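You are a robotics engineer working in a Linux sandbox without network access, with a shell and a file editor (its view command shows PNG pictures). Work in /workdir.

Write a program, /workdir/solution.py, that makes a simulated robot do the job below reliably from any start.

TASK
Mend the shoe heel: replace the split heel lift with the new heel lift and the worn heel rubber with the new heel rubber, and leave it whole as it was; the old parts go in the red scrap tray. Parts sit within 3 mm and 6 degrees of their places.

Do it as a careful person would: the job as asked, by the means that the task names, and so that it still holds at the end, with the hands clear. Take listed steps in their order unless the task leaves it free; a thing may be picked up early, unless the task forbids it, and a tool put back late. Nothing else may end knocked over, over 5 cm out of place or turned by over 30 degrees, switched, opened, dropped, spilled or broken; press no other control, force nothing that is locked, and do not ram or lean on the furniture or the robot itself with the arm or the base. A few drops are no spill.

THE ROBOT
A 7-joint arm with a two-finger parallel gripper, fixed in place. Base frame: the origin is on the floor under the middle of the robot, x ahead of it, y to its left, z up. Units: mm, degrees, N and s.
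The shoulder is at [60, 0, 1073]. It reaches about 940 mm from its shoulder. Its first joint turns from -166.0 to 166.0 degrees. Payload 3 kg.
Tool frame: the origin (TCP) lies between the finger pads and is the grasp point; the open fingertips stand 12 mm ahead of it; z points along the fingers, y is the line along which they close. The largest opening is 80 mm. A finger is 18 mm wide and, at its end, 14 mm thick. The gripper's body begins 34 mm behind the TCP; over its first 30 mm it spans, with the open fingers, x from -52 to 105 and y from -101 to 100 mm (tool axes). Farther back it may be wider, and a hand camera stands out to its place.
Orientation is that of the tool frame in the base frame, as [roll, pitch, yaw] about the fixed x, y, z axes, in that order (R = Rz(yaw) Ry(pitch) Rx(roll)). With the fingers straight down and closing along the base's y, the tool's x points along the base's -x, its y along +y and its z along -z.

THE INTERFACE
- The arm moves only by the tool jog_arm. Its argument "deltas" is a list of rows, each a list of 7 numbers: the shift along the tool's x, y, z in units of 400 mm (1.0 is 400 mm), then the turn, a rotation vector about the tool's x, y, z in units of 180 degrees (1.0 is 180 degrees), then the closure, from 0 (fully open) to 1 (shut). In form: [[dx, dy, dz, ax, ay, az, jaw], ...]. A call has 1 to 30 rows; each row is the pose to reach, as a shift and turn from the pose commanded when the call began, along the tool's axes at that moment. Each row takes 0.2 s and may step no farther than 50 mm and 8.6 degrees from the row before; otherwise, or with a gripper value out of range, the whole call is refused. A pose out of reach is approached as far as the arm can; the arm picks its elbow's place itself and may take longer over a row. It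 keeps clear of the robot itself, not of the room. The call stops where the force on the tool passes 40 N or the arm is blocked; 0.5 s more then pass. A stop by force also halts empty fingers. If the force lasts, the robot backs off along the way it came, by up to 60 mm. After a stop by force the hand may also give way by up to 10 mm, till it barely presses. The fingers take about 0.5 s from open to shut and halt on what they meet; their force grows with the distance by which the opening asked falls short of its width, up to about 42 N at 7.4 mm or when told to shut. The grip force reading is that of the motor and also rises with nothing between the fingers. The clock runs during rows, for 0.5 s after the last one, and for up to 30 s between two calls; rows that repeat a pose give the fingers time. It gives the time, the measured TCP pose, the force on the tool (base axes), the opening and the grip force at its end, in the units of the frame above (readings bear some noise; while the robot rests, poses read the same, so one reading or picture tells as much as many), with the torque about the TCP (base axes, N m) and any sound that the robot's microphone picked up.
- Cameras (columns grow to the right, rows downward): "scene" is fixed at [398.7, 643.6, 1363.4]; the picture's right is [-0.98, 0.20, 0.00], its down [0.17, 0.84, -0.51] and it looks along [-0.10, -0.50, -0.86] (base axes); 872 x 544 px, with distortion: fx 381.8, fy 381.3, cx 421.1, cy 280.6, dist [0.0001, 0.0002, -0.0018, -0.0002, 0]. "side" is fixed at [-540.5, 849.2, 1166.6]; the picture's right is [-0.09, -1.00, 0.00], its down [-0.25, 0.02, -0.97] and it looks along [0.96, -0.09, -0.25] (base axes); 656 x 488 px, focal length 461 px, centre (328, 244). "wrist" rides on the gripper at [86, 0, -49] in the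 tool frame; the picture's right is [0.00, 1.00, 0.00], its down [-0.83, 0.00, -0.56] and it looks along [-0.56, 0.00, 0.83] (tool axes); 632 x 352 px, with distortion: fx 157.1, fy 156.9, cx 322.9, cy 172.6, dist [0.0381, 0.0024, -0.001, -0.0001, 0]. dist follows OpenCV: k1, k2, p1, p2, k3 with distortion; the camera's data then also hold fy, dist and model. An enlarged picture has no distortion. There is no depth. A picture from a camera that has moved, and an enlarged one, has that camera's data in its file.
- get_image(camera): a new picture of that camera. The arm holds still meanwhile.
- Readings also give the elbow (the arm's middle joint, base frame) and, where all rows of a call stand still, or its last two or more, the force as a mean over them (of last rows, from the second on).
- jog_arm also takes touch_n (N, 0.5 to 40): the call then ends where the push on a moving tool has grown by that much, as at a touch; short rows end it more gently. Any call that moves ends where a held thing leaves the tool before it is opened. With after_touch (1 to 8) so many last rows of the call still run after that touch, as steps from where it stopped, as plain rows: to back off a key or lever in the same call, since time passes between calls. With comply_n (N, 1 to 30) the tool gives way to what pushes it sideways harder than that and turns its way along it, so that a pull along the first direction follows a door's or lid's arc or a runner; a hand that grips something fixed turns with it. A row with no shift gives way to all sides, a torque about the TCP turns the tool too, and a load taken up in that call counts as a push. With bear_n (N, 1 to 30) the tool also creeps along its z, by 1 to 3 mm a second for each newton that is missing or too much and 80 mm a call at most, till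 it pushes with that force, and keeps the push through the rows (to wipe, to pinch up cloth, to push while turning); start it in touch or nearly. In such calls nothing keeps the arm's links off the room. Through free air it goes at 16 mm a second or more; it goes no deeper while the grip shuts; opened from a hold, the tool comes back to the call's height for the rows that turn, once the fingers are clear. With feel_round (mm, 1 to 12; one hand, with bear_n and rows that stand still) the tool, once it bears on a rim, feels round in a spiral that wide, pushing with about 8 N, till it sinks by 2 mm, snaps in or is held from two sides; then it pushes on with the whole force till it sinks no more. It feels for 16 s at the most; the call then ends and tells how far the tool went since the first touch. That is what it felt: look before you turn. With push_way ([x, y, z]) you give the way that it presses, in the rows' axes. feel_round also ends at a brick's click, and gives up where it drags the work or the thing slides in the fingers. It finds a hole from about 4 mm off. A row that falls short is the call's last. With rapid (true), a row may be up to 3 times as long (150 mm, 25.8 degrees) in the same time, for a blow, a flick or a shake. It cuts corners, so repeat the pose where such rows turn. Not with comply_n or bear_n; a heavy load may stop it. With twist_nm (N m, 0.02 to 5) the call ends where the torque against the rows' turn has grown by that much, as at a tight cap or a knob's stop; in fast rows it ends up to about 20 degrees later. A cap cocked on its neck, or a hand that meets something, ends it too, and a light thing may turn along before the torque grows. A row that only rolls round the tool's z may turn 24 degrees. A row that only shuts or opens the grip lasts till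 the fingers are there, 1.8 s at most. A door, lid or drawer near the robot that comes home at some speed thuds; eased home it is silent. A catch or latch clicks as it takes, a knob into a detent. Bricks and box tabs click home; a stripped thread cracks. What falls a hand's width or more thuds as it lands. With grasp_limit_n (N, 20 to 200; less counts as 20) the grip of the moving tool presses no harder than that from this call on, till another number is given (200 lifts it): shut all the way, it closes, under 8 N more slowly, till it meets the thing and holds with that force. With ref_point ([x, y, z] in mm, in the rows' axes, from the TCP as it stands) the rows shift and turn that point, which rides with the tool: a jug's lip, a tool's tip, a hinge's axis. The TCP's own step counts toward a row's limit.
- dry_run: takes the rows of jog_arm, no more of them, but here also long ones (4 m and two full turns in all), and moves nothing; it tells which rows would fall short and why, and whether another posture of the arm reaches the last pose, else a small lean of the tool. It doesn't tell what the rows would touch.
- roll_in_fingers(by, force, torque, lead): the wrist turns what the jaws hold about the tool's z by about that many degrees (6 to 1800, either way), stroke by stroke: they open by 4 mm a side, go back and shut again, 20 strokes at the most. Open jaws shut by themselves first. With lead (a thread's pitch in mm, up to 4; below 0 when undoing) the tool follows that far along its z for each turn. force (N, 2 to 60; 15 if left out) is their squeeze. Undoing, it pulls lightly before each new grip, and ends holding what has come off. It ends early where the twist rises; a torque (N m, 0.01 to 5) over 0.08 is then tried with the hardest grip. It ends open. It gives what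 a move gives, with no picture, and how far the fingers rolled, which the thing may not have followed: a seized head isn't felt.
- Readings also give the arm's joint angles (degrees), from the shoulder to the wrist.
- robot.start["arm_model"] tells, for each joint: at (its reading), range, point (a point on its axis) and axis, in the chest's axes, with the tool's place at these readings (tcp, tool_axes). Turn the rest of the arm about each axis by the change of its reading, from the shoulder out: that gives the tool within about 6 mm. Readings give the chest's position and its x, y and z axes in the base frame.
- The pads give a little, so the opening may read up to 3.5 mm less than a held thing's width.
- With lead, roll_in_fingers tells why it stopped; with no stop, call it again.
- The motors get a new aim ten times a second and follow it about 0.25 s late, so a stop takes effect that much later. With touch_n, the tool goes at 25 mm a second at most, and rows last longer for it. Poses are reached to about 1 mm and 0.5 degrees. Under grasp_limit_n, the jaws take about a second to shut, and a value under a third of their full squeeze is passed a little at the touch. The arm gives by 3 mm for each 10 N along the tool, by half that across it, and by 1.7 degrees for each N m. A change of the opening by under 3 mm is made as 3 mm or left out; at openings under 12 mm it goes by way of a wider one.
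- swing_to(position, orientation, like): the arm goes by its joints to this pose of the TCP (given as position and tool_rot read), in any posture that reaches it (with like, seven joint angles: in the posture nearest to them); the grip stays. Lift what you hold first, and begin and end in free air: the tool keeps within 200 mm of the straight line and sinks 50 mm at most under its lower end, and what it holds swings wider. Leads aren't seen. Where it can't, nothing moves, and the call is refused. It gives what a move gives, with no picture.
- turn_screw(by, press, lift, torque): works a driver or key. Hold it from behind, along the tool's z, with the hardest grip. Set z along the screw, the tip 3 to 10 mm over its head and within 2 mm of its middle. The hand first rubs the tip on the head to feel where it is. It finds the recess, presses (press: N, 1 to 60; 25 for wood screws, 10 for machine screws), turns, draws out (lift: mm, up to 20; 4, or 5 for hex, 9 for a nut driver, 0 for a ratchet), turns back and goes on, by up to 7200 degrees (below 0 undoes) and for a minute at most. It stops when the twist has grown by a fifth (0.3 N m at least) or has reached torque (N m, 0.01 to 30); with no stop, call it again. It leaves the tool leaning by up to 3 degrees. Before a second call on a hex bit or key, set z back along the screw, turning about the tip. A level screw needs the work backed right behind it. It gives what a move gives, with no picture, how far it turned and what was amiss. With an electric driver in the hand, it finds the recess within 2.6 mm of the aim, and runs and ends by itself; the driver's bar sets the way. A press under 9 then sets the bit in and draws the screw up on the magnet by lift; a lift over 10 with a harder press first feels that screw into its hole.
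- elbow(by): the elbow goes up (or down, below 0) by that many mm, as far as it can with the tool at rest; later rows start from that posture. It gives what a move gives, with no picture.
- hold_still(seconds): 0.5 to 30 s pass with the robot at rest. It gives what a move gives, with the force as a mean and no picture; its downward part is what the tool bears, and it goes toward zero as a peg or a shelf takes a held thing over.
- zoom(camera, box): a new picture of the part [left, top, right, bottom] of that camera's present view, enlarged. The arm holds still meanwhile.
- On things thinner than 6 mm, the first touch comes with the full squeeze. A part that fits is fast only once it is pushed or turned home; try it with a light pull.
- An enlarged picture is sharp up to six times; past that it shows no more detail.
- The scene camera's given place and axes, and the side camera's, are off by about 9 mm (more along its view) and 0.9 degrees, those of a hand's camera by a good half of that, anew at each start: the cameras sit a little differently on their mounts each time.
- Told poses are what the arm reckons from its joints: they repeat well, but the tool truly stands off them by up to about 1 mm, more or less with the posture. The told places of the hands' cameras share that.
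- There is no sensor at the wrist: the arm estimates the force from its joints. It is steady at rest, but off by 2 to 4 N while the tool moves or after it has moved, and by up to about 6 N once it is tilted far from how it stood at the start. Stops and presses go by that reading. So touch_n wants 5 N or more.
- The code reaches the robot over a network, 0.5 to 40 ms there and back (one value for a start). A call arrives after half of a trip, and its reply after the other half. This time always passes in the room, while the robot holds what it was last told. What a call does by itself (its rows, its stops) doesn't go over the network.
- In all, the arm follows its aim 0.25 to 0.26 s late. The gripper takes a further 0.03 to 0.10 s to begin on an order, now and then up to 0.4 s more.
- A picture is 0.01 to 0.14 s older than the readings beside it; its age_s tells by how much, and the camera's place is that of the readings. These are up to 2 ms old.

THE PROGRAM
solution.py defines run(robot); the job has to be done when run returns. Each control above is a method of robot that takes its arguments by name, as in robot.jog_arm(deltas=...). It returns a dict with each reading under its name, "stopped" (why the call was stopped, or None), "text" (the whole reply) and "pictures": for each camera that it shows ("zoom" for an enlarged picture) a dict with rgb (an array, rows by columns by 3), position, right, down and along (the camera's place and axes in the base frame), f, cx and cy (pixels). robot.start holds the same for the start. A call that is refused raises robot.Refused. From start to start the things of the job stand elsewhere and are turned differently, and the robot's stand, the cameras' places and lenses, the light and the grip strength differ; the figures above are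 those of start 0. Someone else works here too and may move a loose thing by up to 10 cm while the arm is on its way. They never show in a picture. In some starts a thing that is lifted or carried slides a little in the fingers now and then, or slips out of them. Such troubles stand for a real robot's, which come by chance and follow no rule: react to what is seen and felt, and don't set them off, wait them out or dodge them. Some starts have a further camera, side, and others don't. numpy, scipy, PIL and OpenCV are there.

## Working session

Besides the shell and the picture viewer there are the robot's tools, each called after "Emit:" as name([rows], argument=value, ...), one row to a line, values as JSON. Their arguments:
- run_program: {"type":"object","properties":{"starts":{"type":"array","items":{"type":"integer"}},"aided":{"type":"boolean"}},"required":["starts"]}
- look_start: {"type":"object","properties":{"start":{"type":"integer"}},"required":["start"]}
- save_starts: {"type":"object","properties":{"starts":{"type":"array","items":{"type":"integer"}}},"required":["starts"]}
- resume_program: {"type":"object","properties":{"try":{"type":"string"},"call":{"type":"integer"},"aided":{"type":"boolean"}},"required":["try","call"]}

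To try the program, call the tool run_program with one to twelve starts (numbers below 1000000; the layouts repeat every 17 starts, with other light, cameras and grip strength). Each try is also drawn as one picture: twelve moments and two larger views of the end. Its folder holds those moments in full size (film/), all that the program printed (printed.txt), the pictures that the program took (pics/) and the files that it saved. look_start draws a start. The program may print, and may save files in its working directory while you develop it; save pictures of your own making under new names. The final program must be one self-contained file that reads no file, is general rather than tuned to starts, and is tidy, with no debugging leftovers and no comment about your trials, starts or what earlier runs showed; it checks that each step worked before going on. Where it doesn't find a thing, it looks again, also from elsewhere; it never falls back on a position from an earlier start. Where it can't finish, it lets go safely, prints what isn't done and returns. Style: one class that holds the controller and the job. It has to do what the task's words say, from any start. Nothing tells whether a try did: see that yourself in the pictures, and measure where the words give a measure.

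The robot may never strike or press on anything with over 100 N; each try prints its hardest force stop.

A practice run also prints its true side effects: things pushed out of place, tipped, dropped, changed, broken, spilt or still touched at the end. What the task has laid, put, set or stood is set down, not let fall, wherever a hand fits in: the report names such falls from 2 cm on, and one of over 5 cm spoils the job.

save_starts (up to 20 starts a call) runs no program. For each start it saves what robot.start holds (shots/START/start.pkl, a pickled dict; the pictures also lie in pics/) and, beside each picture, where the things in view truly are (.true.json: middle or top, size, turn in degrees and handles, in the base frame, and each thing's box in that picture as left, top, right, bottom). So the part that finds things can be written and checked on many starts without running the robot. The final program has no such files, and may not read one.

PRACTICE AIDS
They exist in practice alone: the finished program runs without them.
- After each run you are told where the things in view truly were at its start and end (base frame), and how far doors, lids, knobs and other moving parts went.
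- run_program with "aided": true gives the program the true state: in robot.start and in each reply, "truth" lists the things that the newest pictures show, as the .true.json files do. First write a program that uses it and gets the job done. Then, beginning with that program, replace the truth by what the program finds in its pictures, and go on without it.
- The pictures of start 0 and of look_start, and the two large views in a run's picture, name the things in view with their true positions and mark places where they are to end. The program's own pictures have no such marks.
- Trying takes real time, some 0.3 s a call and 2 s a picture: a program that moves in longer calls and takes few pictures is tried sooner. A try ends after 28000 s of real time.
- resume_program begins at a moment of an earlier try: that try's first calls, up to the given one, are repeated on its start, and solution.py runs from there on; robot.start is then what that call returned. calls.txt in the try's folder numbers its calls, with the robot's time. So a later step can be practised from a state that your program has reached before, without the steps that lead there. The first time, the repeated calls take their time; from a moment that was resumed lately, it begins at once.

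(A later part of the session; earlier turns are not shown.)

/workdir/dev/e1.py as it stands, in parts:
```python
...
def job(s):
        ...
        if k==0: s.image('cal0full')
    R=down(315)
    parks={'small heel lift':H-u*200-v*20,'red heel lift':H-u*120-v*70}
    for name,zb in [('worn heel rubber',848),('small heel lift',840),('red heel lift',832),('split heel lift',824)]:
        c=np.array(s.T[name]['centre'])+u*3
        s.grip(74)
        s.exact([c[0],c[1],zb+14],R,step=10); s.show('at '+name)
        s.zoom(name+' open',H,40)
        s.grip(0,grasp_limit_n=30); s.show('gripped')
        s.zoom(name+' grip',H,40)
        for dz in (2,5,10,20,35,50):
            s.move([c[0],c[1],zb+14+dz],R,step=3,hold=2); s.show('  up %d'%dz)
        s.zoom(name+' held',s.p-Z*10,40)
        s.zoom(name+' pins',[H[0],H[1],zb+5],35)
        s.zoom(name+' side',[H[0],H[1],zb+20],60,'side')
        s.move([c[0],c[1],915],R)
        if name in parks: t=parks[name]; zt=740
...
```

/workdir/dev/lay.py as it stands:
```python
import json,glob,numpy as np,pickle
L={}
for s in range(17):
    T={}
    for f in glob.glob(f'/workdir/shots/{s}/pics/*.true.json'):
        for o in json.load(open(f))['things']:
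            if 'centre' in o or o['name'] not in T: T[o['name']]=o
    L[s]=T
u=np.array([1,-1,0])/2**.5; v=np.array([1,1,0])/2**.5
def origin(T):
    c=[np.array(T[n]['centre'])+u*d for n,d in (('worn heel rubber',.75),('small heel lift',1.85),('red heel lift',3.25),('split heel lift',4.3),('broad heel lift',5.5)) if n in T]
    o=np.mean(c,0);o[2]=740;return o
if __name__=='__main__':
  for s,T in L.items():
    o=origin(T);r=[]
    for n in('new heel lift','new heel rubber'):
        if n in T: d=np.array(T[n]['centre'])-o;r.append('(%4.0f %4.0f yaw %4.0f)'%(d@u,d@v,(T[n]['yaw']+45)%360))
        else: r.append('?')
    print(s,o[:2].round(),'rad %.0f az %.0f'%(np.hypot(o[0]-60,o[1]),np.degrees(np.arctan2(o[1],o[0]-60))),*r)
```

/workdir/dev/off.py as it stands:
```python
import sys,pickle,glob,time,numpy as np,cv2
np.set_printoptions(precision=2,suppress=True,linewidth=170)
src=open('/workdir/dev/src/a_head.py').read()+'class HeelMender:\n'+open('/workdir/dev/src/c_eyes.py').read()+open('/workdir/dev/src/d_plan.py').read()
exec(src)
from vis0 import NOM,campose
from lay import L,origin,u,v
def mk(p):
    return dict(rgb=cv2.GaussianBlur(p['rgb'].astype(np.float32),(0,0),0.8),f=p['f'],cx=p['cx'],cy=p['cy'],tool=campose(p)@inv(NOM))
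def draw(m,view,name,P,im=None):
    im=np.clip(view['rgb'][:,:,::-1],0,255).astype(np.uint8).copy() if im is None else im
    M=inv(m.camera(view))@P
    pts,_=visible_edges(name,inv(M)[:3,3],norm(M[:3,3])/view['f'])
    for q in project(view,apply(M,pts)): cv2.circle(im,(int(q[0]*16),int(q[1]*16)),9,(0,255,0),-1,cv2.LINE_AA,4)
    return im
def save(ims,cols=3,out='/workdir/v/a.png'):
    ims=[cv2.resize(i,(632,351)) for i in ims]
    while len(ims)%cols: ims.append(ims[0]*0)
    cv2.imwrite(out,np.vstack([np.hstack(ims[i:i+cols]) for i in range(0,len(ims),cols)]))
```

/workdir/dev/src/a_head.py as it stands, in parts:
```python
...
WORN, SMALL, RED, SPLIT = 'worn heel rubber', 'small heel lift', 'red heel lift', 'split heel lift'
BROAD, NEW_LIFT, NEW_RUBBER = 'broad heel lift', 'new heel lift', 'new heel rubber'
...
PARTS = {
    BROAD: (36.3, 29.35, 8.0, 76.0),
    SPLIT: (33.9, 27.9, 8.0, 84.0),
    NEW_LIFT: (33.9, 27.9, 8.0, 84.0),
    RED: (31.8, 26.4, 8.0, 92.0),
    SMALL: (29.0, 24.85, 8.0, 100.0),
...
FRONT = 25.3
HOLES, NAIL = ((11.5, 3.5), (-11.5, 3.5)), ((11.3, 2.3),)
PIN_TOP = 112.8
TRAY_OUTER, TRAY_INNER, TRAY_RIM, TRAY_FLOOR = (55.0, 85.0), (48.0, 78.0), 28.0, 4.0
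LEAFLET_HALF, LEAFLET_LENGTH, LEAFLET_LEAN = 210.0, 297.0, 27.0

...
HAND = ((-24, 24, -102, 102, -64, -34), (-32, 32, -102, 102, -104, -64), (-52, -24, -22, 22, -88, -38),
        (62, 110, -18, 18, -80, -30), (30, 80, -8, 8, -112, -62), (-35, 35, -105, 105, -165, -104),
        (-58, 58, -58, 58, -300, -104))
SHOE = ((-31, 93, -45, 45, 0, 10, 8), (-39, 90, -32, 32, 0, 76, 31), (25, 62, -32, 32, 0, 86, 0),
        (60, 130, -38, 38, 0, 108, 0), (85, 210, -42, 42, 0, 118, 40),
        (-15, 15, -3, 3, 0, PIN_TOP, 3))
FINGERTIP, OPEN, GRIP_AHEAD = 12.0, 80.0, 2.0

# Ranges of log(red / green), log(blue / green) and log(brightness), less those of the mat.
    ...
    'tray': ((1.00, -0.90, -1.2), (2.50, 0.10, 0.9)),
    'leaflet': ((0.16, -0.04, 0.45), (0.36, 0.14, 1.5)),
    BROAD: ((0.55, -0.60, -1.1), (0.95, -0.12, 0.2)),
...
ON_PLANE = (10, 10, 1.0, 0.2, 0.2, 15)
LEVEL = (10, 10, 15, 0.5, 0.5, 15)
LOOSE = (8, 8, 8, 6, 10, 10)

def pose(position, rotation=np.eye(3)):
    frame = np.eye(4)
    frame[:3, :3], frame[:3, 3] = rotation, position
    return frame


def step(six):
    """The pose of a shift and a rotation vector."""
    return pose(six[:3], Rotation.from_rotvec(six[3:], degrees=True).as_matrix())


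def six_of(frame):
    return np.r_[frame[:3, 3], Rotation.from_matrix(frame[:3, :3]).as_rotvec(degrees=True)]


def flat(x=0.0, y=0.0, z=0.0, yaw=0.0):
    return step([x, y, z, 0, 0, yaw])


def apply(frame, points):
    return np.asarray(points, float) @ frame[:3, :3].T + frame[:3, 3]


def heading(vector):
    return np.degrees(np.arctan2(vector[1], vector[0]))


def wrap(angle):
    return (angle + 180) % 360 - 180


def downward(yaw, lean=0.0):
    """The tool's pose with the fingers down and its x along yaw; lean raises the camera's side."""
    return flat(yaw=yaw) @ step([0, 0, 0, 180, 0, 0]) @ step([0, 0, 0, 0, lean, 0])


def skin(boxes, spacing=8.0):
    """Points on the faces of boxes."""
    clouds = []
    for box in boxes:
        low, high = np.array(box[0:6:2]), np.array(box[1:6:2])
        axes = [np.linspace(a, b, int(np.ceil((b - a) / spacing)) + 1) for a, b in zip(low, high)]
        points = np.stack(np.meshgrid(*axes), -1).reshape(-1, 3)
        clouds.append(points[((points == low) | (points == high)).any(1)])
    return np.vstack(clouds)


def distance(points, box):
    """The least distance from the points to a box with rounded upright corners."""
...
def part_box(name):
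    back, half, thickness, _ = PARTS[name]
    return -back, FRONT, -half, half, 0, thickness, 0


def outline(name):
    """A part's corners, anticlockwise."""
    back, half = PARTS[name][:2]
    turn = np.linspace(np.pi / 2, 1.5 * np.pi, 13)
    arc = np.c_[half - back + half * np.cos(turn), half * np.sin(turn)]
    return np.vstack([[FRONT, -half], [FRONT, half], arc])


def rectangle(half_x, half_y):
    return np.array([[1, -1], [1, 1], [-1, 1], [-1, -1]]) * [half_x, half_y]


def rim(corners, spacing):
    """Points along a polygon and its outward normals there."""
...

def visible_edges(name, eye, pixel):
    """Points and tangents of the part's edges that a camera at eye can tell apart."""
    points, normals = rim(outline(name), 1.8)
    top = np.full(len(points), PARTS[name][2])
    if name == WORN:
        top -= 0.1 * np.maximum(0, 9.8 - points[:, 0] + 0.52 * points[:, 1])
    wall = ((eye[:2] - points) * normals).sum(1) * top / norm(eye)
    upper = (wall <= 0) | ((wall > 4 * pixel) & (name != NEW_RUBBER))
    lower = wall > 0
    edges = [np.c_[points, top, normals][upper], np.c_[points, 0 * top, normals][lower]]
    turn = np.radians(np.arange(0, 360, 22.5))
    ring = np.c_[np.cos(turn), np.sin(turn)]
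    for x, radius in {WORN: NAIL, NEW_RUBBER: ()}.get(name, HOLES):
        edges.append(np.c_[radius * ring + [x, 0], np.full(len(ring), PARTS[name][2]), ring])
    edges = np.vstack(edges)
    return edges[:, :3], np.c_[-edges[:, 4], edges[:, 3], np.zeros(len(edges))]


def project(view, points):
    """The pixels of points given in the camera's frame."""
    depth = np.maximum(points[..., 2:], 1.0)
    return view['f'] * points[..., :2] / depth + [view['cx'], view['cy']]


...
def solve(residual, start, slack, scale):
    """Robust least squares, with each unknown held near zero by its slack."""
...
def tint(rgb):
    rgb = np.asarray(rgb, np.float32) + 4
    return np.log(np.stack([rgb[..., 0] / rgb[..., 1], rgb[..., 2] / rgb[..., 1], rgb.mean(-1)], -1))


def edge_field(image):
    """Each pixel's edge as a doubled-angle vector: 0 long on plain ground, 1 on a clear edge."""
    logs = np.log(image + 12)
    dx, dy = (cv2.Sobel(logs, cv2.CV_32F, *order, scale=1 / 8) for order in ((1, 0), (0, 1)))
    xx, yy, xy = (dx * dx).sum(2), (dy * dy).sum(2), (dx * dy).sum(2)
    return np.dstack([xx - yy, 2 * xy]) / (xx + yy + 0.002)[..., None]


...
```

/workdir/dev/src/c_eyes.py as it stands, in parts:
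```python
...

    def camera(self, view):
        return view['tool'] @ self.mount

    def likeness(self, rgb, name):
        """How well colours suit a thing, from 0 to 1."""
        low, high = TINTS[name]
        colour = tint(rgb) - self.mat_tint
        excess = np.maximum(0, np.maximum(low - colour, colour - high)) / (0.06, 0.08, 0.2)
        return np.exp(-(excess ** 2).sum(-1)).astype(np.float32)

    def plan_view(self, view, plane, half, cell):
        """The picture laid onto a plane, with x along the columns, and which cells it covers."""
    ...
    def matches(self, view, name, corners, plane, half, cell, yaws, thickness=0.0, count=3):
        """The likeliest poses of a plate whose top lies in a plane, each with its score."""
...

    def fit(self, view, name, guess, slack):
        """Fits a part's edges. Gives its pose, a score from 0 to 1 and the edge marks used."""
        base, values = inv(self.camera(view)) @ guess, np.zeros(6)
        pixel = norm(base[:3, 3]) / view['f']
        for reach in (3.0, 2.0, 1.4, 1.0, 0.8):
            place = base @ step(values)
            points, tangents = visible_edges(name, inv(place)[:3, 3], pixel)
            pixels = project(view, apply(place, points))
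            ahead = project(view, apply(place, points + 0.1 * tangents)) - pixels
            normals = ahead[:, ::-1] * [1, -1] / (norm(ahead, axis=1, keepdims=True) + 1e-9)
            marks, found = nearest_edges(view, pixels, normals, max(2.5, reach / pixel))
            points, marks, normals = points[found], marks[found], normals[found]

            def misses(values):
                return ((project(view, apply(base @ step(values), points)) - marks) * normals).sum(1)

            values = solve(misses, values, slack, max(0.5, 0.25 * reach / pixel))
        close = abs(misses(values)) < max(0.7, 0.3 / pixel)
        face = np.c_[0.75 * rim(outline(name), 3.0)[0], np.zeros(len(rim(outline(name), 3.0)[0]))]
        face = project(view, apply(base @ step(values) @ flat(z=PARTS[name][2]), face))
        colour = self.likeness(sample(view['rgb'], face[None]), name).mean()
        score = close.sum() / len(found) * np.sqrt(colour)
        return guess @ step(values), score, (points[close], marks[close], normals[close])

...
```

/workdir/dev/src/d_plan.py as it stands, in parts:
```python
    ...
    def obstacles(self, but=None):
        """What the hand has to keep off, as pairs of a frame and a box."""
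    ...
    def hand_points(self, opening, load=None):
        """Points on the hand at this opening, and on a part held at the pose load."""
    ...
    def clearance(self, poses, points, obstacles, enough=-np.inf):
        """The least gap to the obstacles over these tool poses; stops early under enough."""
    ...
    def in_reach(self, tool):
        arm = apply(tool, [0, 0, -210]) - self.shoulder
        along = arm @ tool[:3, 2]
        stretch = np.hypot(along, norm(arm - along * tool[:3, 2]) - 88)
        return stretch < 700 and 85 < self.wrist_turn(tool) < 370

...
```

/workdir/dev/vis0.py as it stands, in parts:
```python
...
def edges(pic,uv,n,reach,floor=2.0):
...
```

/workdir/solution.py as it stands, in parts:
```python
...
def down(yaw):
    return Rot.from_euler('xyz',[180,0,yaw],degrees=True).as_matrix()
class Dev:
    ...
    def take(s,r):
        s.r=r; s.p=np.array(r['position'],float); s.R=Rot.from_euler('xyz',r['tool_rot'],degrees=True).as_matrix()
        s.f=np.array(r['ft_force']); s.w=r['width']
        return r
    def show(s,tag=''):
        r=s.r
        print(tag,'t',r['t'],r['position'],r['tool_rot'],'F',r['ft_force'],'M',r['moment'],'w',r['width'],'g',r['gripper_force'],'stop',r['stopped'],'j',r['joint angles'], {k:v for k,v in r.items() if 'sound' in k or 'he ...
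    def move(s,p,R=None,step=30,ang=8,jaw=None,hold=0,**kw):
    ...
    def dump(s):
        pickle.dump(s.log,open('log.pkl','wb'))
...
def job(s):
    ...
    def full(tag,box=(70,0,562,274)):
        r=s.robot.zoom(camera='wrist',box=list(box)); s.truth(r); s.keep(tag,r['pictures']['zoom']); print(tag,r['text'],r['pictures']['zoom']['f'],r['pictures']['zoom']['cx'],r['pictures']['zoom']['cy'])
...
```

View /workdir/v/a.png

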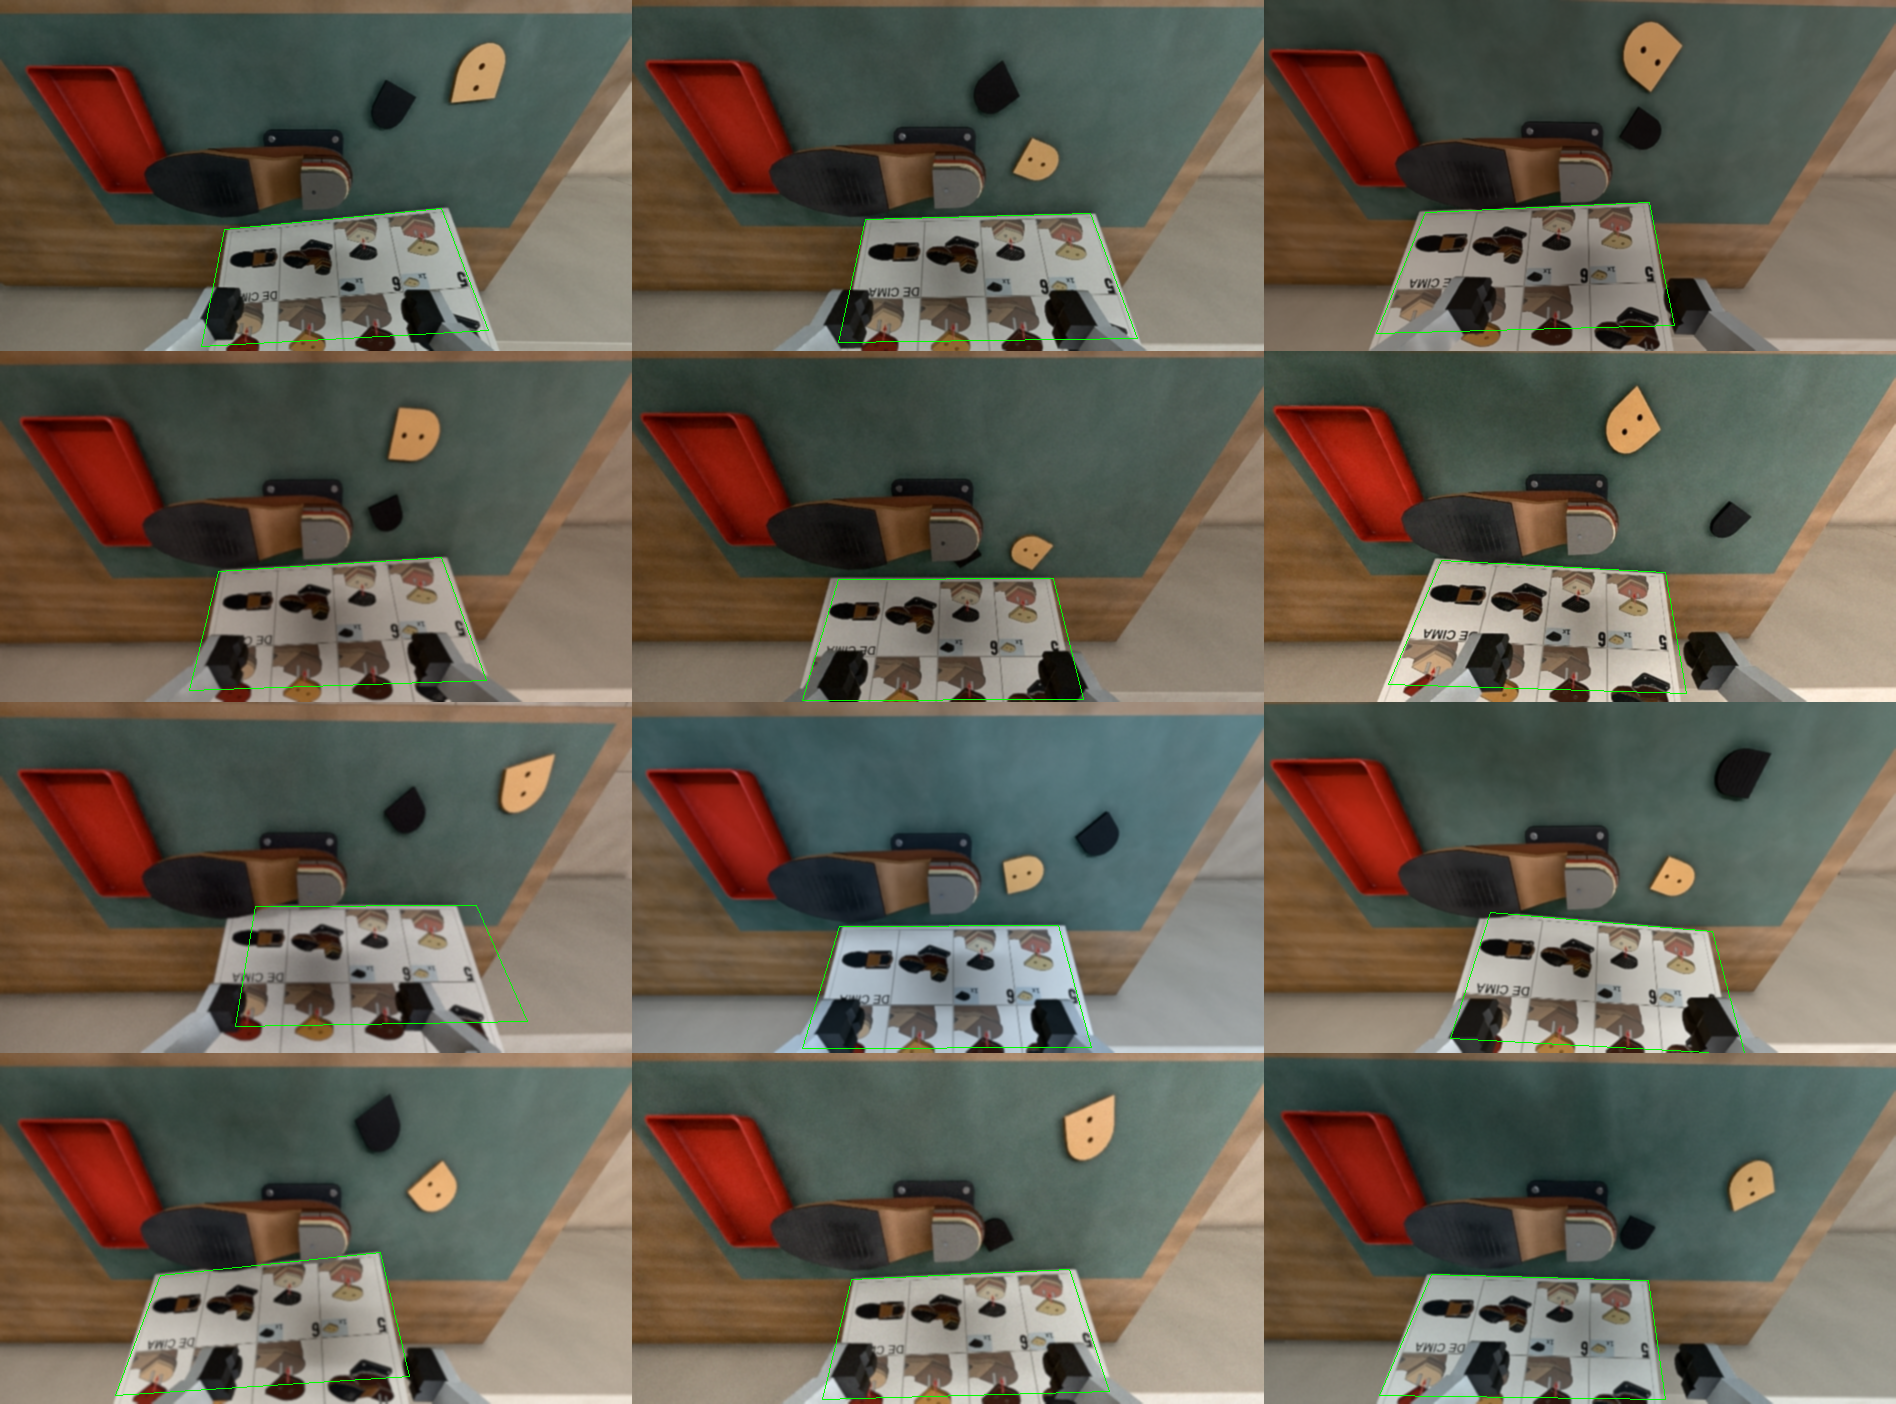

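```bash
cd /workdir/dev && cat > t6.py <<'E'
from off import *
LF=pickle.load(open('lf.pkl','rb'))
for k,n in((5,NEW_RUBBER),(14,NEW_RUBBER),(9,NEW_LIFT)):
    T=L[k];m=HeelMender();H=m.heel=flat(*origin(T),-45);m.shoulder=np.array([60,0,1073.]);m.hand_skin=skin(HAND,10);m.tray=None;m.top=BROAD
    m.leaflet=H@LF.get(k,flat(30,105));P=flat(*T[n]['centre'][:2],740,T[n]['yaw']);m.lying={}
    ob=m.obstacles();pts=m.hand_points(80);res=[]
    for yaw,lean,dx,dy in itertools.product(range(0,360,6),(-10,0,10,20,30,40),(-12,0,12),(-11,0,11)):
        tip=12*np.cos(np.radians(lean))+9*abs(np.sin(np.radians(lean)))
        tool=pose(P[:3,3])@flat(yaw=yaw-45)@flat(dx-9*np.sin(np.radians(lean)),dy,tip+2)@downward(0,lean)
        if m.in_reach(tool): res.append((round(m.clearance([tool],pts,ob[:5]+ob[5:8],-6),1),yaw,lean,dx,dy))
    res.sort(reverse=True);print(k,'grasp',res[:8]);res=[]
    for yaw,lean,dx,dy in itertools.product(range(0,360,10),(0,15),(-10,0,10),(-57,-47,47,57)):
        tool=pose(P[:3,3])@flat(yaw=yaw-45)@flat(dx,dy,21)@downward(0,lean)
        if m.in_reach(tool): res.append((round(m.clearance([tool],pts,ob,-6),1),yaw,lean,dx,dy))
    res.sort(reverse=True);print(k,'drag',res[:8])
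E
python3 t6.py
```

```text
5 grasp [(np.float64(-6.2), 72, 0, 12, 11), (np.float64(-6.3), 114, -10, 0, 11), (np.float64(-6.3), 114, -10, 0, 0), (np.float64(-6.3), 78, -10, 0, 0), (np.float64(-6.4), 78, 0, 12, 0), (np.float64(-6.9), 342, 10, -12, 11), (np.float64(-6.9), 246, 10, -12, -11), (np.float64(-6.9), 66, -10, 12, 11)]
5 drag [(np.float64(14.2), 270, 0, -10, -57), (np.float64(10.9), 260, 0, -10, -57), (np.float64(9.2), 260, 0, -10, -47), (np.float64(8.4), 270, 0, 0, -57), (np.float64(5.1), 250, 0, -10, -57), (np.float64(4.2), 270, 0, 0, -47), (np.float64(4.2), 270, 0, -10, -47), (np.float64(1.4), 280, 15, 10, -57)]
14 grasp [(np.float64(11.3), 18, 40, -12, 0), (np.float64(10.2), 24, 40, -12, 11), (np.float64(9.8), 24, 40, -12, 0), (np.float64(9.7), 24, 30, -12, 11), (np.float64(8.3), 30, 40, -12, 11), (np.float64(8.3), 24, 30, -12, 0), (np.float64(8.1), 24, 20, -12, 0), (np.float64(7.9), 30, 30, -12, 11)]
14 drag [(np.float64(27.8), 310, 15, -10, -57), (np.float64(25.3), 300, 15, -10, -47), (np.float64(25.3), 300, 15, -10, -57), (np.float64(20.1), 310, 15, 0, -57), (np.float64(18.9), 290, 15, -10, -47), (np.float64(18.8), 290, 15, -10, -57), (np.float64(17.9), 310, 15, 0, -47), (np.float64(17.8), 310, 15, -10, -47)]
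9 grasp [(np.float64(12.9), 288, 0, -12, -11), (np.float64(11.5), 24, 40, -12, -11), (np.float64(10.6), 42, 40, -12, 11), (np.float64(10.1), 30, 40, -12, -11), (np.float64(9.6), 30, 30, -12, -11), (np.float64(9.3), 30, 40, -12, 0), (np.float64(9.3), 30, 20, -12, -11), (np.float64(9.1), 36, 40, -12, 0)]
9 drag [(np.float64(27.9), 300, 15, 0, -57), (np.float64(26.0), 310, 15, 0, -57), (np.float64(25.9), 310, 0, -10, -57), (np.float64(24.4), 300, 15, 0, -47), (np.float64(23.3), 310, 15, 10, -57), (np.float64(22.2), 290, 15, -10, -57), (np.float64(21.2), 300, 15, -10, -57), (np.float64(21.1), 310, 15, 10, -47)]
```

```bash
cd /workdir/dev && python3 - <<'E'
p='src/a_head.py';s=open(p).read()
s=s.replace("LEAFLET_HALF, LEAFLET_LENGTH, LEAFLET_LEAN = 210.0, 297.0, 27.0","LEAFLET_HALF, LEAFLET_LENGTH, LEAFLET_LEAN = 215.0, 300.0, 27.0")
s=s.replace("'leaflet': ((0.16, -0.04, 0.45)","'leaflet': ((0.16, -0.04, 0.2)")
s=s.replace("LEVEL = (10","SEATED = (3, 3, 2.0, 1.0, 1.0, 4)\nLEVEL = (10")
s=s.replace("def visible_edges(name, eye, pixel):","def visible_edges(name, eye, pixel, pinned):")
s=s.replace('''    for x, radius in {WORN: NAIL, NEW_RUBBER: ()}.get(name, HOLES):
        edges.append(np.c_[radius * ring + [x, 0], np.full(len(ring), PARTS[name][2]), ring])
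''','''    for x, radius, z in circles(name, pinned):
        edges.append(np.c_[radius * ring + [x, 0], np.full(len(ring), z), ring])
''')
s=s.replace('''def visible_edges(''','''def circles(name, pinned):
    """The round marks on a part as x, radius and z: a nail's head, the pins' tips or the holes."""
    thickness, seat = PARTS[name][2:]
    if name in (WORN, NEW_RUBBER):
        return [(11.3, 2.3, thickness)] if name == WORN else []
    rings = [(1.76, PIN_TOP - seat), (3.0, PIN_TOP - 1.25 - seat)] if pinned else [(3.5, thickness)]
    return [(x, radius, z) for x in (PIN_OFFSET, -PIN_OFFSET) for radius, z in rings]


def visible_edges(''')
s=s.replace("HOLES, NAIL = ((11.5, 3.5), (-11.5, 3.5)), ((11.3, 2.3),)\nPIN_TOP = 112.8","PIN_OFFSET, PIN_TOP = 11.5, 112.8")
s=s.replace('''def skin(''','''def lifted(frame, by):
    return flat(z=by) @ frame


def between(start, goal, pace, swing=None):
    """Poses from start to goal, pace mm apart at most; swing is the turn about the vertical."""
    if swing is None:
        swing = wrap(heading(goal[:, 1]) - heading(start[:, 1]))
    shift = goal[:3, 3] - start[:3, 3]
    tilt = six_of(inv(start) @ flat(yaw=-swing) @ goal) * [0, 0, 0, 1, 1, 1]
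    count = int(max(norm(shift) / pace, (abs(swing) + norm(tilt)) / 7.5)) + 1
    return [pose(start[:3, 3] + k * shift, (flat(yaw=k * swing) @ start @ step(k * tilt))[:3, :3])
            for k in np.arange(1, count + 1) / count]


def camera_pose(picture):
    axes = np.array([picture['right'], picture['down'], picture['along']]).T
    return pose(picture['position'], Rotation.from_matrix(axes).as_matrix())


def skin(''')
s=s.replace('''def edge_field(''','''def red_patches(picture):
    """The larger red patches: the ray to each, its solid angle and the greener colour round it."""
    colour = tint(cv2.GaussianBlur(picture['rgb'], (0, 0), 1.0))
    count, labels, stats, centres = cv2.connectedComponentsWithStats((colour[..., 0] > 0.9).astype(np.uint8))
    patches = []
    for label in sorted(range(1, count), key=lambda label: -stats[label, cv2.CC_STAT_AREA])[:5]:
        area, mask = stats[label, cv2.CC_STAT_AREA], (labels == label).astype(np.uint8)
        ring = colour[cv2.dilate(mask, np.ones((int(np.sqrt(area) * 0.6) + 5,) * 2, np.uint8)) > mask]
        ray = np.r_[(centres[label] - [picture['cx'], picture['cy']]) / picture['f'], 1]
        patches.append({'eye': np.array(picture['position']),
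                        'ray': camera_pose(picture)[:3, :3] @ ray / norm(ray),
                        'angle': area / picture['f'] ** 2 / norm(ray) ** 3,
                        'round': np.median(ring[ring[:, 0] <= np.percentile(ring[:, 0], 35)], axis=0)})
    return patches


def tray_between(first, second):
    """Where the rays to two red patches meet, and how badly that suits the tray."""
    rays, gap = np.c_[first['ray'], -second['ray']], second['eye'] - first['eye']
    ranges = np.linalg.lstsq(rays, gap, rcond=None)[0]
    if ranges.min() < 100 or first['ray'] @ second['ray'] > 0.97:
        return np.inf, None
    areas = np.array([first['angle'], second['angle']]) * ranges ** 2
    misfit = norm(rays @ ranges - gap) / 30 + abs(np.log(areas / (3.3 * np.prod(TRAY_OUTER)))).sum()
    return misfit, (first['eye'] + ranges[0] * first['ray'] + second['eye'] + ranges[1] * second['ray']) / 2


def edge_field(''')
open(p,'w').write(s)

p='src/c_eyes.py';s=open(p).read()
s=s.replace('''    def camera(self, view):''','''    def picture(self, camera, box=None):
        """An undistorted picture of a part of a camera's view, or of all of it."""
        rows, columns = self.robot.start['pictures'][camera]['rgb'].shape[:2]
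        box = np.clip((0, 0, columns, rows) if box is None else box, [0, 0, 40, 40],
                      [columns - 40, rows - 40, columns, rows])
        return self.robot.zoom(camera=camera, box=[int(edge) for edge in box])['pictures']['zoom']

    def view_of(self, picture):
        return {'rgb': cv2.GaussianBlur(picture['rgb'].astype(np.float32), (0, 0), 0.8),
                'f': picture['f'], 'cx': picture['cx'], 'cy': picture['cy'],
                'tool': camera_pose(picture) @ inv(self.told_mount)}

    def look(self, point=None, radius=None):
        """The hand camera's view of a point's surroundings, or of all that lies ahead of it."""
        lens = self.robot.start['pictures']['wrist']
        if point is None:
            box = np.tile(lens['rgb'].shape[1::-1], 2) * [0.11, 0, 0.89, 0.78]
        else:
            ahead = apply(inv(self.tool @ self.mount), point)
            middle, half = project(lens, ahead), radius * lens['f'] / max(ahead[2], 40)
            box = np.r_[middle - half, middle + half]
        return self.view_of(self.picture('wrist', box))

    def camera(self, view):''')
s=s.replace("def fit(self, view, name, guess, slack):","def fit(self, view, name, guess, slack, pinned=False):").replace("inv(place)[:3, 3], pixel)","inv(place)[:3, 3], pixel, pinned)")
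s=s.replace('''        face = np.c_[0.75 * rim(outline(name), 3.0)[0], np.zeros(len(rim(outline(name), 3.0)[0]))]
        face = project(view, apply(base @ step(values) @ flat(z=PARTS[name][2]), face))
''','''        face = np.insert(0.75 * rim(outline(name), 3.0)[0], 2, PARTS[name][2], axis=1)
        face = project(view, apply(base @ step(values), face))
''')
open(p,'w').write(s)
E
cat > src/b_arm.py <<'E'
class HeelMender:
    """Drives the arm, reads its pictures and does the job. A failed step raises RuntimeError."""

    def __init__(self, robot):
        self.robot = robot
        self.note(robot.start)
        self.aim, self.opening = self.tool, OPEN
        self.shoulder = np.add(robot.start['chest position'], robot.start['arm_model']['point'][1])
        self.told_mount = inv(self.tool) @ camera_pose(robot.start['pictures']['wrist'])
        self.mount = self.told_mount
        self.hand_skin = skin(HAND)
        self.mat_tint = self.heel = self.leaflet = self.tray = self.free = None
        self.stack = [BROAD, SPLIT, RED, SMALL, WORN]
        self.lying = {}
        self.held = self.load = None

    # Moving

    def note(self, reply):
        turn = Rotation.from_euler('xyz', reply['tool_rot'], degrees=True)
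        self.tool, self.width = pose(reply['position'], turn.as_matrix()), reply['width']

    def follow(self, path, rest=0, **limits):
        """Runs through the poses and rests at the last for some rows; False if it was stopped."""
        while path:
            leg, path = path[:20], path[20:]
            rows = [[*(six_of(inv(self.aim) @ goal) / [400, 400, 400, 180, 180, 180]).tolist(),
                     1 - self.opening / OPEN] for goal in leg + leg[-1:] * (0 if path else rest)]
            reply = self.robot.jog_arm(deltas=rows, grasp_limit_n=GRIP_FORCE, **limits)
            self.note(reply)
            if reply['stopped']:
                self.aim = self.tool
                return False
            self.aim = leg[-1]
        return True

    def trust_reading(self, share):
        """Rows start from the commanded pose, which isn't told: draws its estimate to the reading."""
        error = six_of(inv(self.aim) @ self.tool)
        self.aim = self.aim @ step(error * (share if norm(error) < 3 else 1))

    def move(self, goal, pace=10.0, exact=False, rest=0, **limits):
        """Goes straight to the goal, pace mm in each row; False if it was stopped."""
        self.trust_reading(1.0 if exact else 0.3)
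        return self.follow(between(self.aim, goal, pace), rest, **limits)

    def feel_to(self, goal, pace=2.0, force=10.0, exact=False):
        """Goes gently to the goal, or till it touches; gives the distance that is left."""
        for _ in range(2):
            before = self.tool
            if self.move(goal, pace, exact, touch_n=force) or norm((self.tool - before)[:3, 3]) < 1.5:
                break
            if norm((self.tool - goal)[:3, 3]) < 3:
                break
        return norm((self.tool - goal)[:3, 3])

    def rise(self, by, pace=10.0):
        return self.move(lifted(self.aim, by), pace)

    def travel(self, goal):
        """Goes to the goal through free air: straight if it can, else over the top."""
        for _ in range(2):
            self.trust_reading(0.3)
            if not self.follow(self.route(self.aim, goal), rest=2):
                raise RuntimeError('the arm was stopped on its way')
            if norm(six_of(inv(goal) @ self.tool)) < 4:
                return
        raise RuntimeError('the arm cannot reach a pose')

    def grip(self, opening):
        self.opening = float(np.clip(opening, 0, OPEN))
        self.follow([self.aim], rest=2)

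    def press(self, seconds):
        self.follow([self.aim], rest=round(seconds / 0.2), bear_n=PRESS_FORCE)
        self.aim = self.tool

E
sed -i 's/^FINGERTIP, OPEN, GRIP_AHEAD = 12.0, 80.0, 2.0/FINGERTIP, OPEN, GRIP_AHEAD = 12.0, 80.0, 2.0\nGRIP_FORCE, PRESS_FORCE = 40, 30/' src/a_head.py
cat > src/d_plan.py <<'E'
    # Keeping clear

    def obstacles(self, but=None):
        """What the hand has to keep off: the way into each box's frame, the box and its top."""
        if self.heel is None:
            return []
        things = [(place, part_box(name)) for name, place in self.lying.items() if name != but]
        if self.tray is not None:
            (x, y), (inner_x, inner_y) = TRAY_OUTER, TRAY_INNER
            walls = (-x, -inner_x, -y, y), (inner_x, x, -y, y), (-x, x, -y, -inner_y), (-x, x, inner_y, y)
            things += [(self.tray, wall + (0, TRAY_RIM, 0)) for wall in walls]
        back, half, thickness, seat = PARTS[self.stack[-1]]
        stack = (-back - 2, 30, -half - 2, half + 2, 0, seat + thickness, half)
        things += [(self.heel, box) for box in SHOE + (stack,)]
        if self.leaflet is not None:
            things.append((self.leaflet @ step([0, 0, 0, -LEAFLET_LEAN, 0, 0]),
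                           (-LEAFLET_HALF - 15, LEAFLET_HALF + 15, -1, 60, -20, LEAFLET_LENGTH, 0)))
        return [(inv(frame), box, apply(frame, skin([box], 1e3))[:, 2].max()) for frame, box in things]

    def hand_points(self, opening, laden=True):
        """Points on the hand at this opening and on the part that it holds, in the tool's frame."""
        fingers = [(-9, 9, *sorted((side * opening / 2, side * (opening / 2 + thickness))), low, high)
                   for side in (1, -1) for thickness, low, high in FINGER]
        clouds = [self.hand_skin, skin(fingers, 6.0)]
        if laden and self.held:
            clouds.append(apply(self.load, np.insert(rim(outline(self.held), 4.0)[0], 2, 0, axis=1)))
        return np.vstack(clouds)

    def clearance(self, poses, points, obstacles, enough=-np.inf):
        """The least gap, up to 30 mm, to the obstacles at these poses; stops once under enough."""
        least = 30.0
        for tool in poses:
            cloud = apply(tool, points)
            for into, box, top in obstacles:
                near = cloud[cloud[:, 2] < top + least]
                least = min(least, distance(apply(into, near), box)) if len(near) else least
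                if least < enough:
                    return least
        return least

    def bearing(self, tool):
        return heading(tool[:3, 3] - self.shoulder)

    def wrist_turn(self, tool):
        """The tool's yaw from the arm's own bearing, on the branch that the wrist can take."""
        return (heading(tool[:, 1]) + 90 - self.bearing(tool) - 48) % 360 + 48

    def in_reach(self, tool):
        arm = apply(tool, [0, 0, -210]) - self.shoulder
        along = arm @ tool[:3, 2]
        stretch = np.hypot(along, norm(arm - along * tool[:3, 2]) - 88)
        return stretch < 700 and 85 < self.wrist_turn(tool) < 370

    def route(self, start, goal):
        swing = self.wrist_turn(goal) - self.wrist_turn(start) + wrap(self.bearing(goal) - self.bearing(start))
        points, obstacles = self.hand_points(max(self.width, self.opening)), self.obstacles()
        if self.clearance(between(start, goal, 15.0, swing), points, obstacles, 20) >= 20:
            return between(start, goal, 35.0, swing)
        for level in max(start[2, 3], goal[2, 3]) + np.arange(0, 260, 15):
            first, last = lifted(start, level - start[2, 3]), lifted(goal, level - goal[2, 3])
            if self.clearance(between(first, last, 15.0, swing), points, obstacles, 18) >= 18:
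                return between(start, first, 20.0) + between(first, last, 35.0, swing) + between(last, goal, 20.0)
        raise RuntimeError('no clear way for the hand')

    def viewpoint(self, point, height):
        """A clear pose from which the hand camera looks almost straight down on a point."""
        points, obstacles = self.hand_points(OPEN), self.obstacles()
        for back, rise, yaw in itertools.product((55, 10, 100), (0, 40, 80), (0, -45, -90, 45, -135)):
            over = flat(*point[:2], self.heel[2, 3] + height + rise, heading(self.heel[:, 0]) + yaw)
            tool = over @ flat(-back) @ downward(0)
            if self.in_reach(tool) and self.clearance([tool], points, obstacles, 20) >= 20:
                return tool
        raise RuntimeError('no pose to look from')

    def grasps(self, name, place):
        """Ways to take a lying part, the cheapest first: cost, tool pose and opening."""
        back, half = PARTS[name][:2]
        ways = []
        for yaw, lean, shift in itertools.product(range(-180, 180, 6), (0, 12, 24, 35, -10), (0, 7, -7)):
            turn = flat(yaw=yaw)
            sides = (outline(name) @ turn[:2, :2])[:, 1]
            across = abs(wrap(2 * yaw)) < 90
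            sine, cosine = np.sin(np.radians(lean)), np.cos(np.radians(lean))
            ahead = (GRIP_AHEAD if across else half - back) * turn[0, 0] + shift - 9 * sine
            middle = flat(ahead, (sides.min() + sides.max()) / 2, FINGERTIP * cosine + 9 * abs(sine) + 2)
            cost = (20 * (yaw != 0 or lean != 0) + 10 * (not across) + abs(wrap(4 * yaw) / 4)
                    + 0.8 * abs(lean) + 2 * abs(shift))
            ways.append((cost, place @ turn @ middle @ downward(0, lean), min(OPEN, np.ptp(sides) + 18)))
        return sorted(ways, key=lambda way: way[0])

    def plan_grasp(self, name, place):
        """The best clear grasp as the poses over and at the part and the opening, or None."""
        obstacles, least, best = self.obstacles(but=name), np.inf, None
        for cost, tool, opening in self.grasps(name, place):
            if cost >= least:
                break
            if not self.in_reach(tool):
                continue
            points = self.hand_points(opening)
            for way in {(0.0, 0.0, 1.0), tuple(np.round(-tool[:3, 2], 1) + 0.0)}:
                path = [pose(np.multiply(way, rise)) @ tool for rise in (0, 20, 40, 70)]
                gap = self.clearance(path, points, obstacles, 5)
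                if gap >= 5 and cost + 8 * max(0, 12 - gap) < least and self.in_reach(path[-1]):
                    least, best = cost + 8 * max(0, 12 - gap), (path[-1], tool, opening)
        return best

    def plan_drag(self, name, place):
        """Poses that set one open finger on a part and draw it out into the open, or None."""
        points, obstacles = self.hand_points(OPEN), self.obstacles(but=name)
        rim_points = np.insert(rim(outline(name), 6.0)[0], 2, 3.0, axis=1)
        top = place @ flat(z=PARTS[name][2] + FINGERTIP)
        starts = [top @ flat(yaw=yaw) @ flat(ahead, side) @ downward(0) for yaw, ahead, side
                  in itertools.product(range(0, 360, 10), (0, 8, -8), (47, -47, 56, -56))]
        starts = [(self.clearance([tool, lifted(tool, 35), lifted(tool, 70)], points, obstacles, 5), tool)
                  for tool in starts if self.in_reach(tool)]
        most, best = -np.inf, None
        for gap, tool in sorted(starts, key=lambda start: -start[0])[:4]:
            for yaw in range(0, 360, 15):
                slides = [pose(flat(yaw=yaw)[:3, 0] * length) for length in (20, 40, 60, 80)]
                hand = self.clearance([slide @ tool for slide in slides], points, obstacles, 5)
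                part = self.clearance([slide @ place for slide in slides], rim_points, obstacles, -2)
                end = slides[-1] @ place
                merit = min(gap, hand) + 0.2 * self.room(end) + 0.1 * norm((end - self.heel)[:2, 3])
                if min(gap, hand) >= 5 and part >= -2 and self.room(end) > 15 and merit > most:
                    most, best = merit, (tool, slides[-1] @ tool)
        return best

    def room(self, place):
        """How far the bare mat reaches round a place."""
        column, row = np.round((inv(self.heel) @ place)[:2, 3] / MAP_CELL + np.divide(MAP_HALF, MAP_CELL))
        inside = 0 <= row < self.free.shape[0] and 0 <= column < self.free.shape[1]
        return self.rooms[int(row), int(column)] if inside else 0.0

    def placing(self, place):
        """The tool's pose that lays the held part at a place."""
        up = self.load[:3, 2] * -np.sign(self.load[2, 2])
        tool = downward(0, np.clip(np.degrees(np.arctan2(up[0], -up[2])), -10, 35))
        part, lowest = tool @ self.load, apply(tool, self.hand_points(self.width))[:, 2].min()
        return place @ inv(flat(*part[:2, 3], lowest, heading(part[:, 0]))) @ tool

    def plan_parking(self):
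        """A place on the bare mat for the held part, from which it is easy to take again."""
        laying, taking = self.placing(np.eye(4)), flat(GRIP_AHEAD, 0, FINGERTIP + 2) @ downward(0)
        points, obstacles = self.hand_points(OPEN), self.obstacles()
        empty = self.hand_points(OPEN, laden=False)
        spots = []
        for x, y in itertools.product(*(np.arange(-half, half, 15) for half in MAP_HALF)):
            room = self.room(self.heel @ flat(x, y))
            others = [norm((self.heel @ flat(x, y) - place)[:2, 3]) for place in self.lying.values()]
            cost = 0.1 * np.hypot(x, y) + max(0, 70 - room) + max(0, 105 - min(others, default=105))
            if room > 42:
                spots += [(cost + 0.1 * abs(yaw), x, y, yaw) for yaw in (0, -45, -90, -135, -180, 45)]
        for margin, (_, *spot) in itertools.product((18, 10), sorted(spots)):
            place = self.heel @ flat(*spot[:2], 0, spot[2])
            if all(self.in_reach(place @ tool) and self.in_reach(lifted(place @ tool, 70))
                   and self.clearance([lifted(place @ tool, rise) for rise in (0, 35, 70)],
                                      cloud, obstacles, margin) >= margin
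                   for tool, cloud in ((laying, points), (taking, empty))):
                return place
        raise RuntimeError('no free place on the mat')

    def plan_scrapping(self):
        """A place in the tray for the held part: far to one end for the first, beside it for the next."""
        laying, points = self.placing(np.eye(4)), self.hand_points(self.width + RELEASE)
        other = next((name for name, place in self.lying.items() if self.in_tray(place)), None)
        turn = heading(self.heel[:, 0]) - heading(self.tray[:, 0])
        spots = sorted(itertools.product(range(-20, 21, 5), range(-48, 49, 4), range(-90, 46, 15)),
                       key=lambda spot: 0.05 * abs(spot[2]) + (0 if other else -abs(spot[1]) - 0.3 * abs(spot[0])))
        for margin, but in ((4, None), (2, None), (4, other), (1, other)):
            obstacles = self.obstacles(but)
            for x, y, yaw in spots:
                place = self.tray @ flat(x, y, TRAY_FLOOR, turn + yaw)
                tool = place @ laying
                if (self.clearance([tool], points, obstacles, margin) >= margin and self.in_reach(lifted(tool, 70))
                        and self.clearance([lifted(tool, 35), lifted(tool, 70)], points, obstacles, margin) >= margin):
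                    return place
        raise RuntimeError('no room in the tray')

    def in_tray(self, place):
        return bool((abs((inv(self.tray) @ place)[:2, 3]) < TRAY_INNER).all())

E
python3 - <<'E'
p='/workdir/dev/src/a_head.py';s=open(p).read()
s=s.replace("FINGERTIP, OPEN, GRIP_AHEAD = 12.0, 80.0, 2.0\n","FINGER = ((14, -7, 12), (20, -19, -7), (26, -34, -19))  # thickness over a z range\nFINGERTIP, OPEN, RELEASE, GRIP_AHEAD = 12.0, 80.0, 6.0, 2.0\nMAP_HALF, MAP_CELL = (480, 280), 4\n")
open(p,'w').write(s)
E
cat > src/e_job.py <<'E'
    # Finding things

    def find_bench(self):
        """A rough point on the bench, under the red tray, and a hand camera's view that shows it."""
        home, seen = self.tool, red_patches(self.picture('scene'))
        for shift, yaw in ((0, 0), (120, 50), (-120, 100), (120, 150), (-120, 200)):
            if yaw:
                aside = flat(yaw=self.bearing(home))[:3, 1] * shift
                self.travel(pose(home[:3, 3] + aside) @ downward(self.bearing(home) + 100 + yaw))
            picture = self.picture('wrist')
            patches = red_patches(picture)
            pairs = [(*tray_between(patch, other), patch) for patch in patches for other in seen]
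            misfit, point, patch = min(pairs, key=lambda pair: pair[0], default=(np.inf, None, None))
            if misfit < 2.5:
                self.mat_tint = patch['round']
                return point - [0, 0, TRAY_RIM / 2], self.view_of(picture)
            seen += patches
        raise RuntimeError('the red tray is not in sight')

    def mat_middle(self, view, near):
        """The middle of the mat as far as a view shows it; takes the mat's colour from there."""
        image, seen, grid = self.plan_view(view, pose(near), (700, 700), 6)
        mat = ((self.likeness(image, 'mat') > 0.5) & seen).astype(np.uint8)
        count, labels = cv2.connectedComponents(cv2.morphologyEx(mat, cv2.MORPH_CLOSE, np.ones((5, 5))))
        around = np.bincount(labels[(norm(grid, axis=2) < 200) & (mat > 0)], minlength=count)
        if around.max() < 50:
            return near
        cells = (labels == around.argmax()) & (mat > 0)
        self.mat_tint = np.median(tint(image[cells]), axis=0)
        return near + [*grid[cells].mean(0), 0]

    def find_heel(self):
        middle, view = self.find_bench()
        for turn in (180, 180, 220, 140):
            middle = self.mat_middle(view, middle)
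            over = pose(middle) @ flat(yaw=self.bearing(pose(middle)) + turn)
            self.travel(over @ flat(20, 0, 290) @ downward(0))
            view = self.look()
            self.mat_middle(view, middle)
            place, score, _ = self.spot(view, WORN, over @ flat(z=PARTS[WORN][3]), (190, 330),
                                        range(-30, 31, 15), slack=LEVEL)
            if score > 0.6:
                self.heel = flat(*place[:2, 3], place[2, 3] - PARTS[WORN][3], heading(place[:, 0]))
                return
        raise RuntimeError('the heel is not in sight')

    def calibrate(self):
        """Finds the hand camera's true mount and the heel's place from several views and a touch."""
        worn, sightings = self.heel @ flat(z=PARTS[WORN][3]), []
        for yaw, back, height in ((-90, 0, 190), (-45, 40, 175), (45, 0, 170), (0, 0, 165), (0, 45, 165)):
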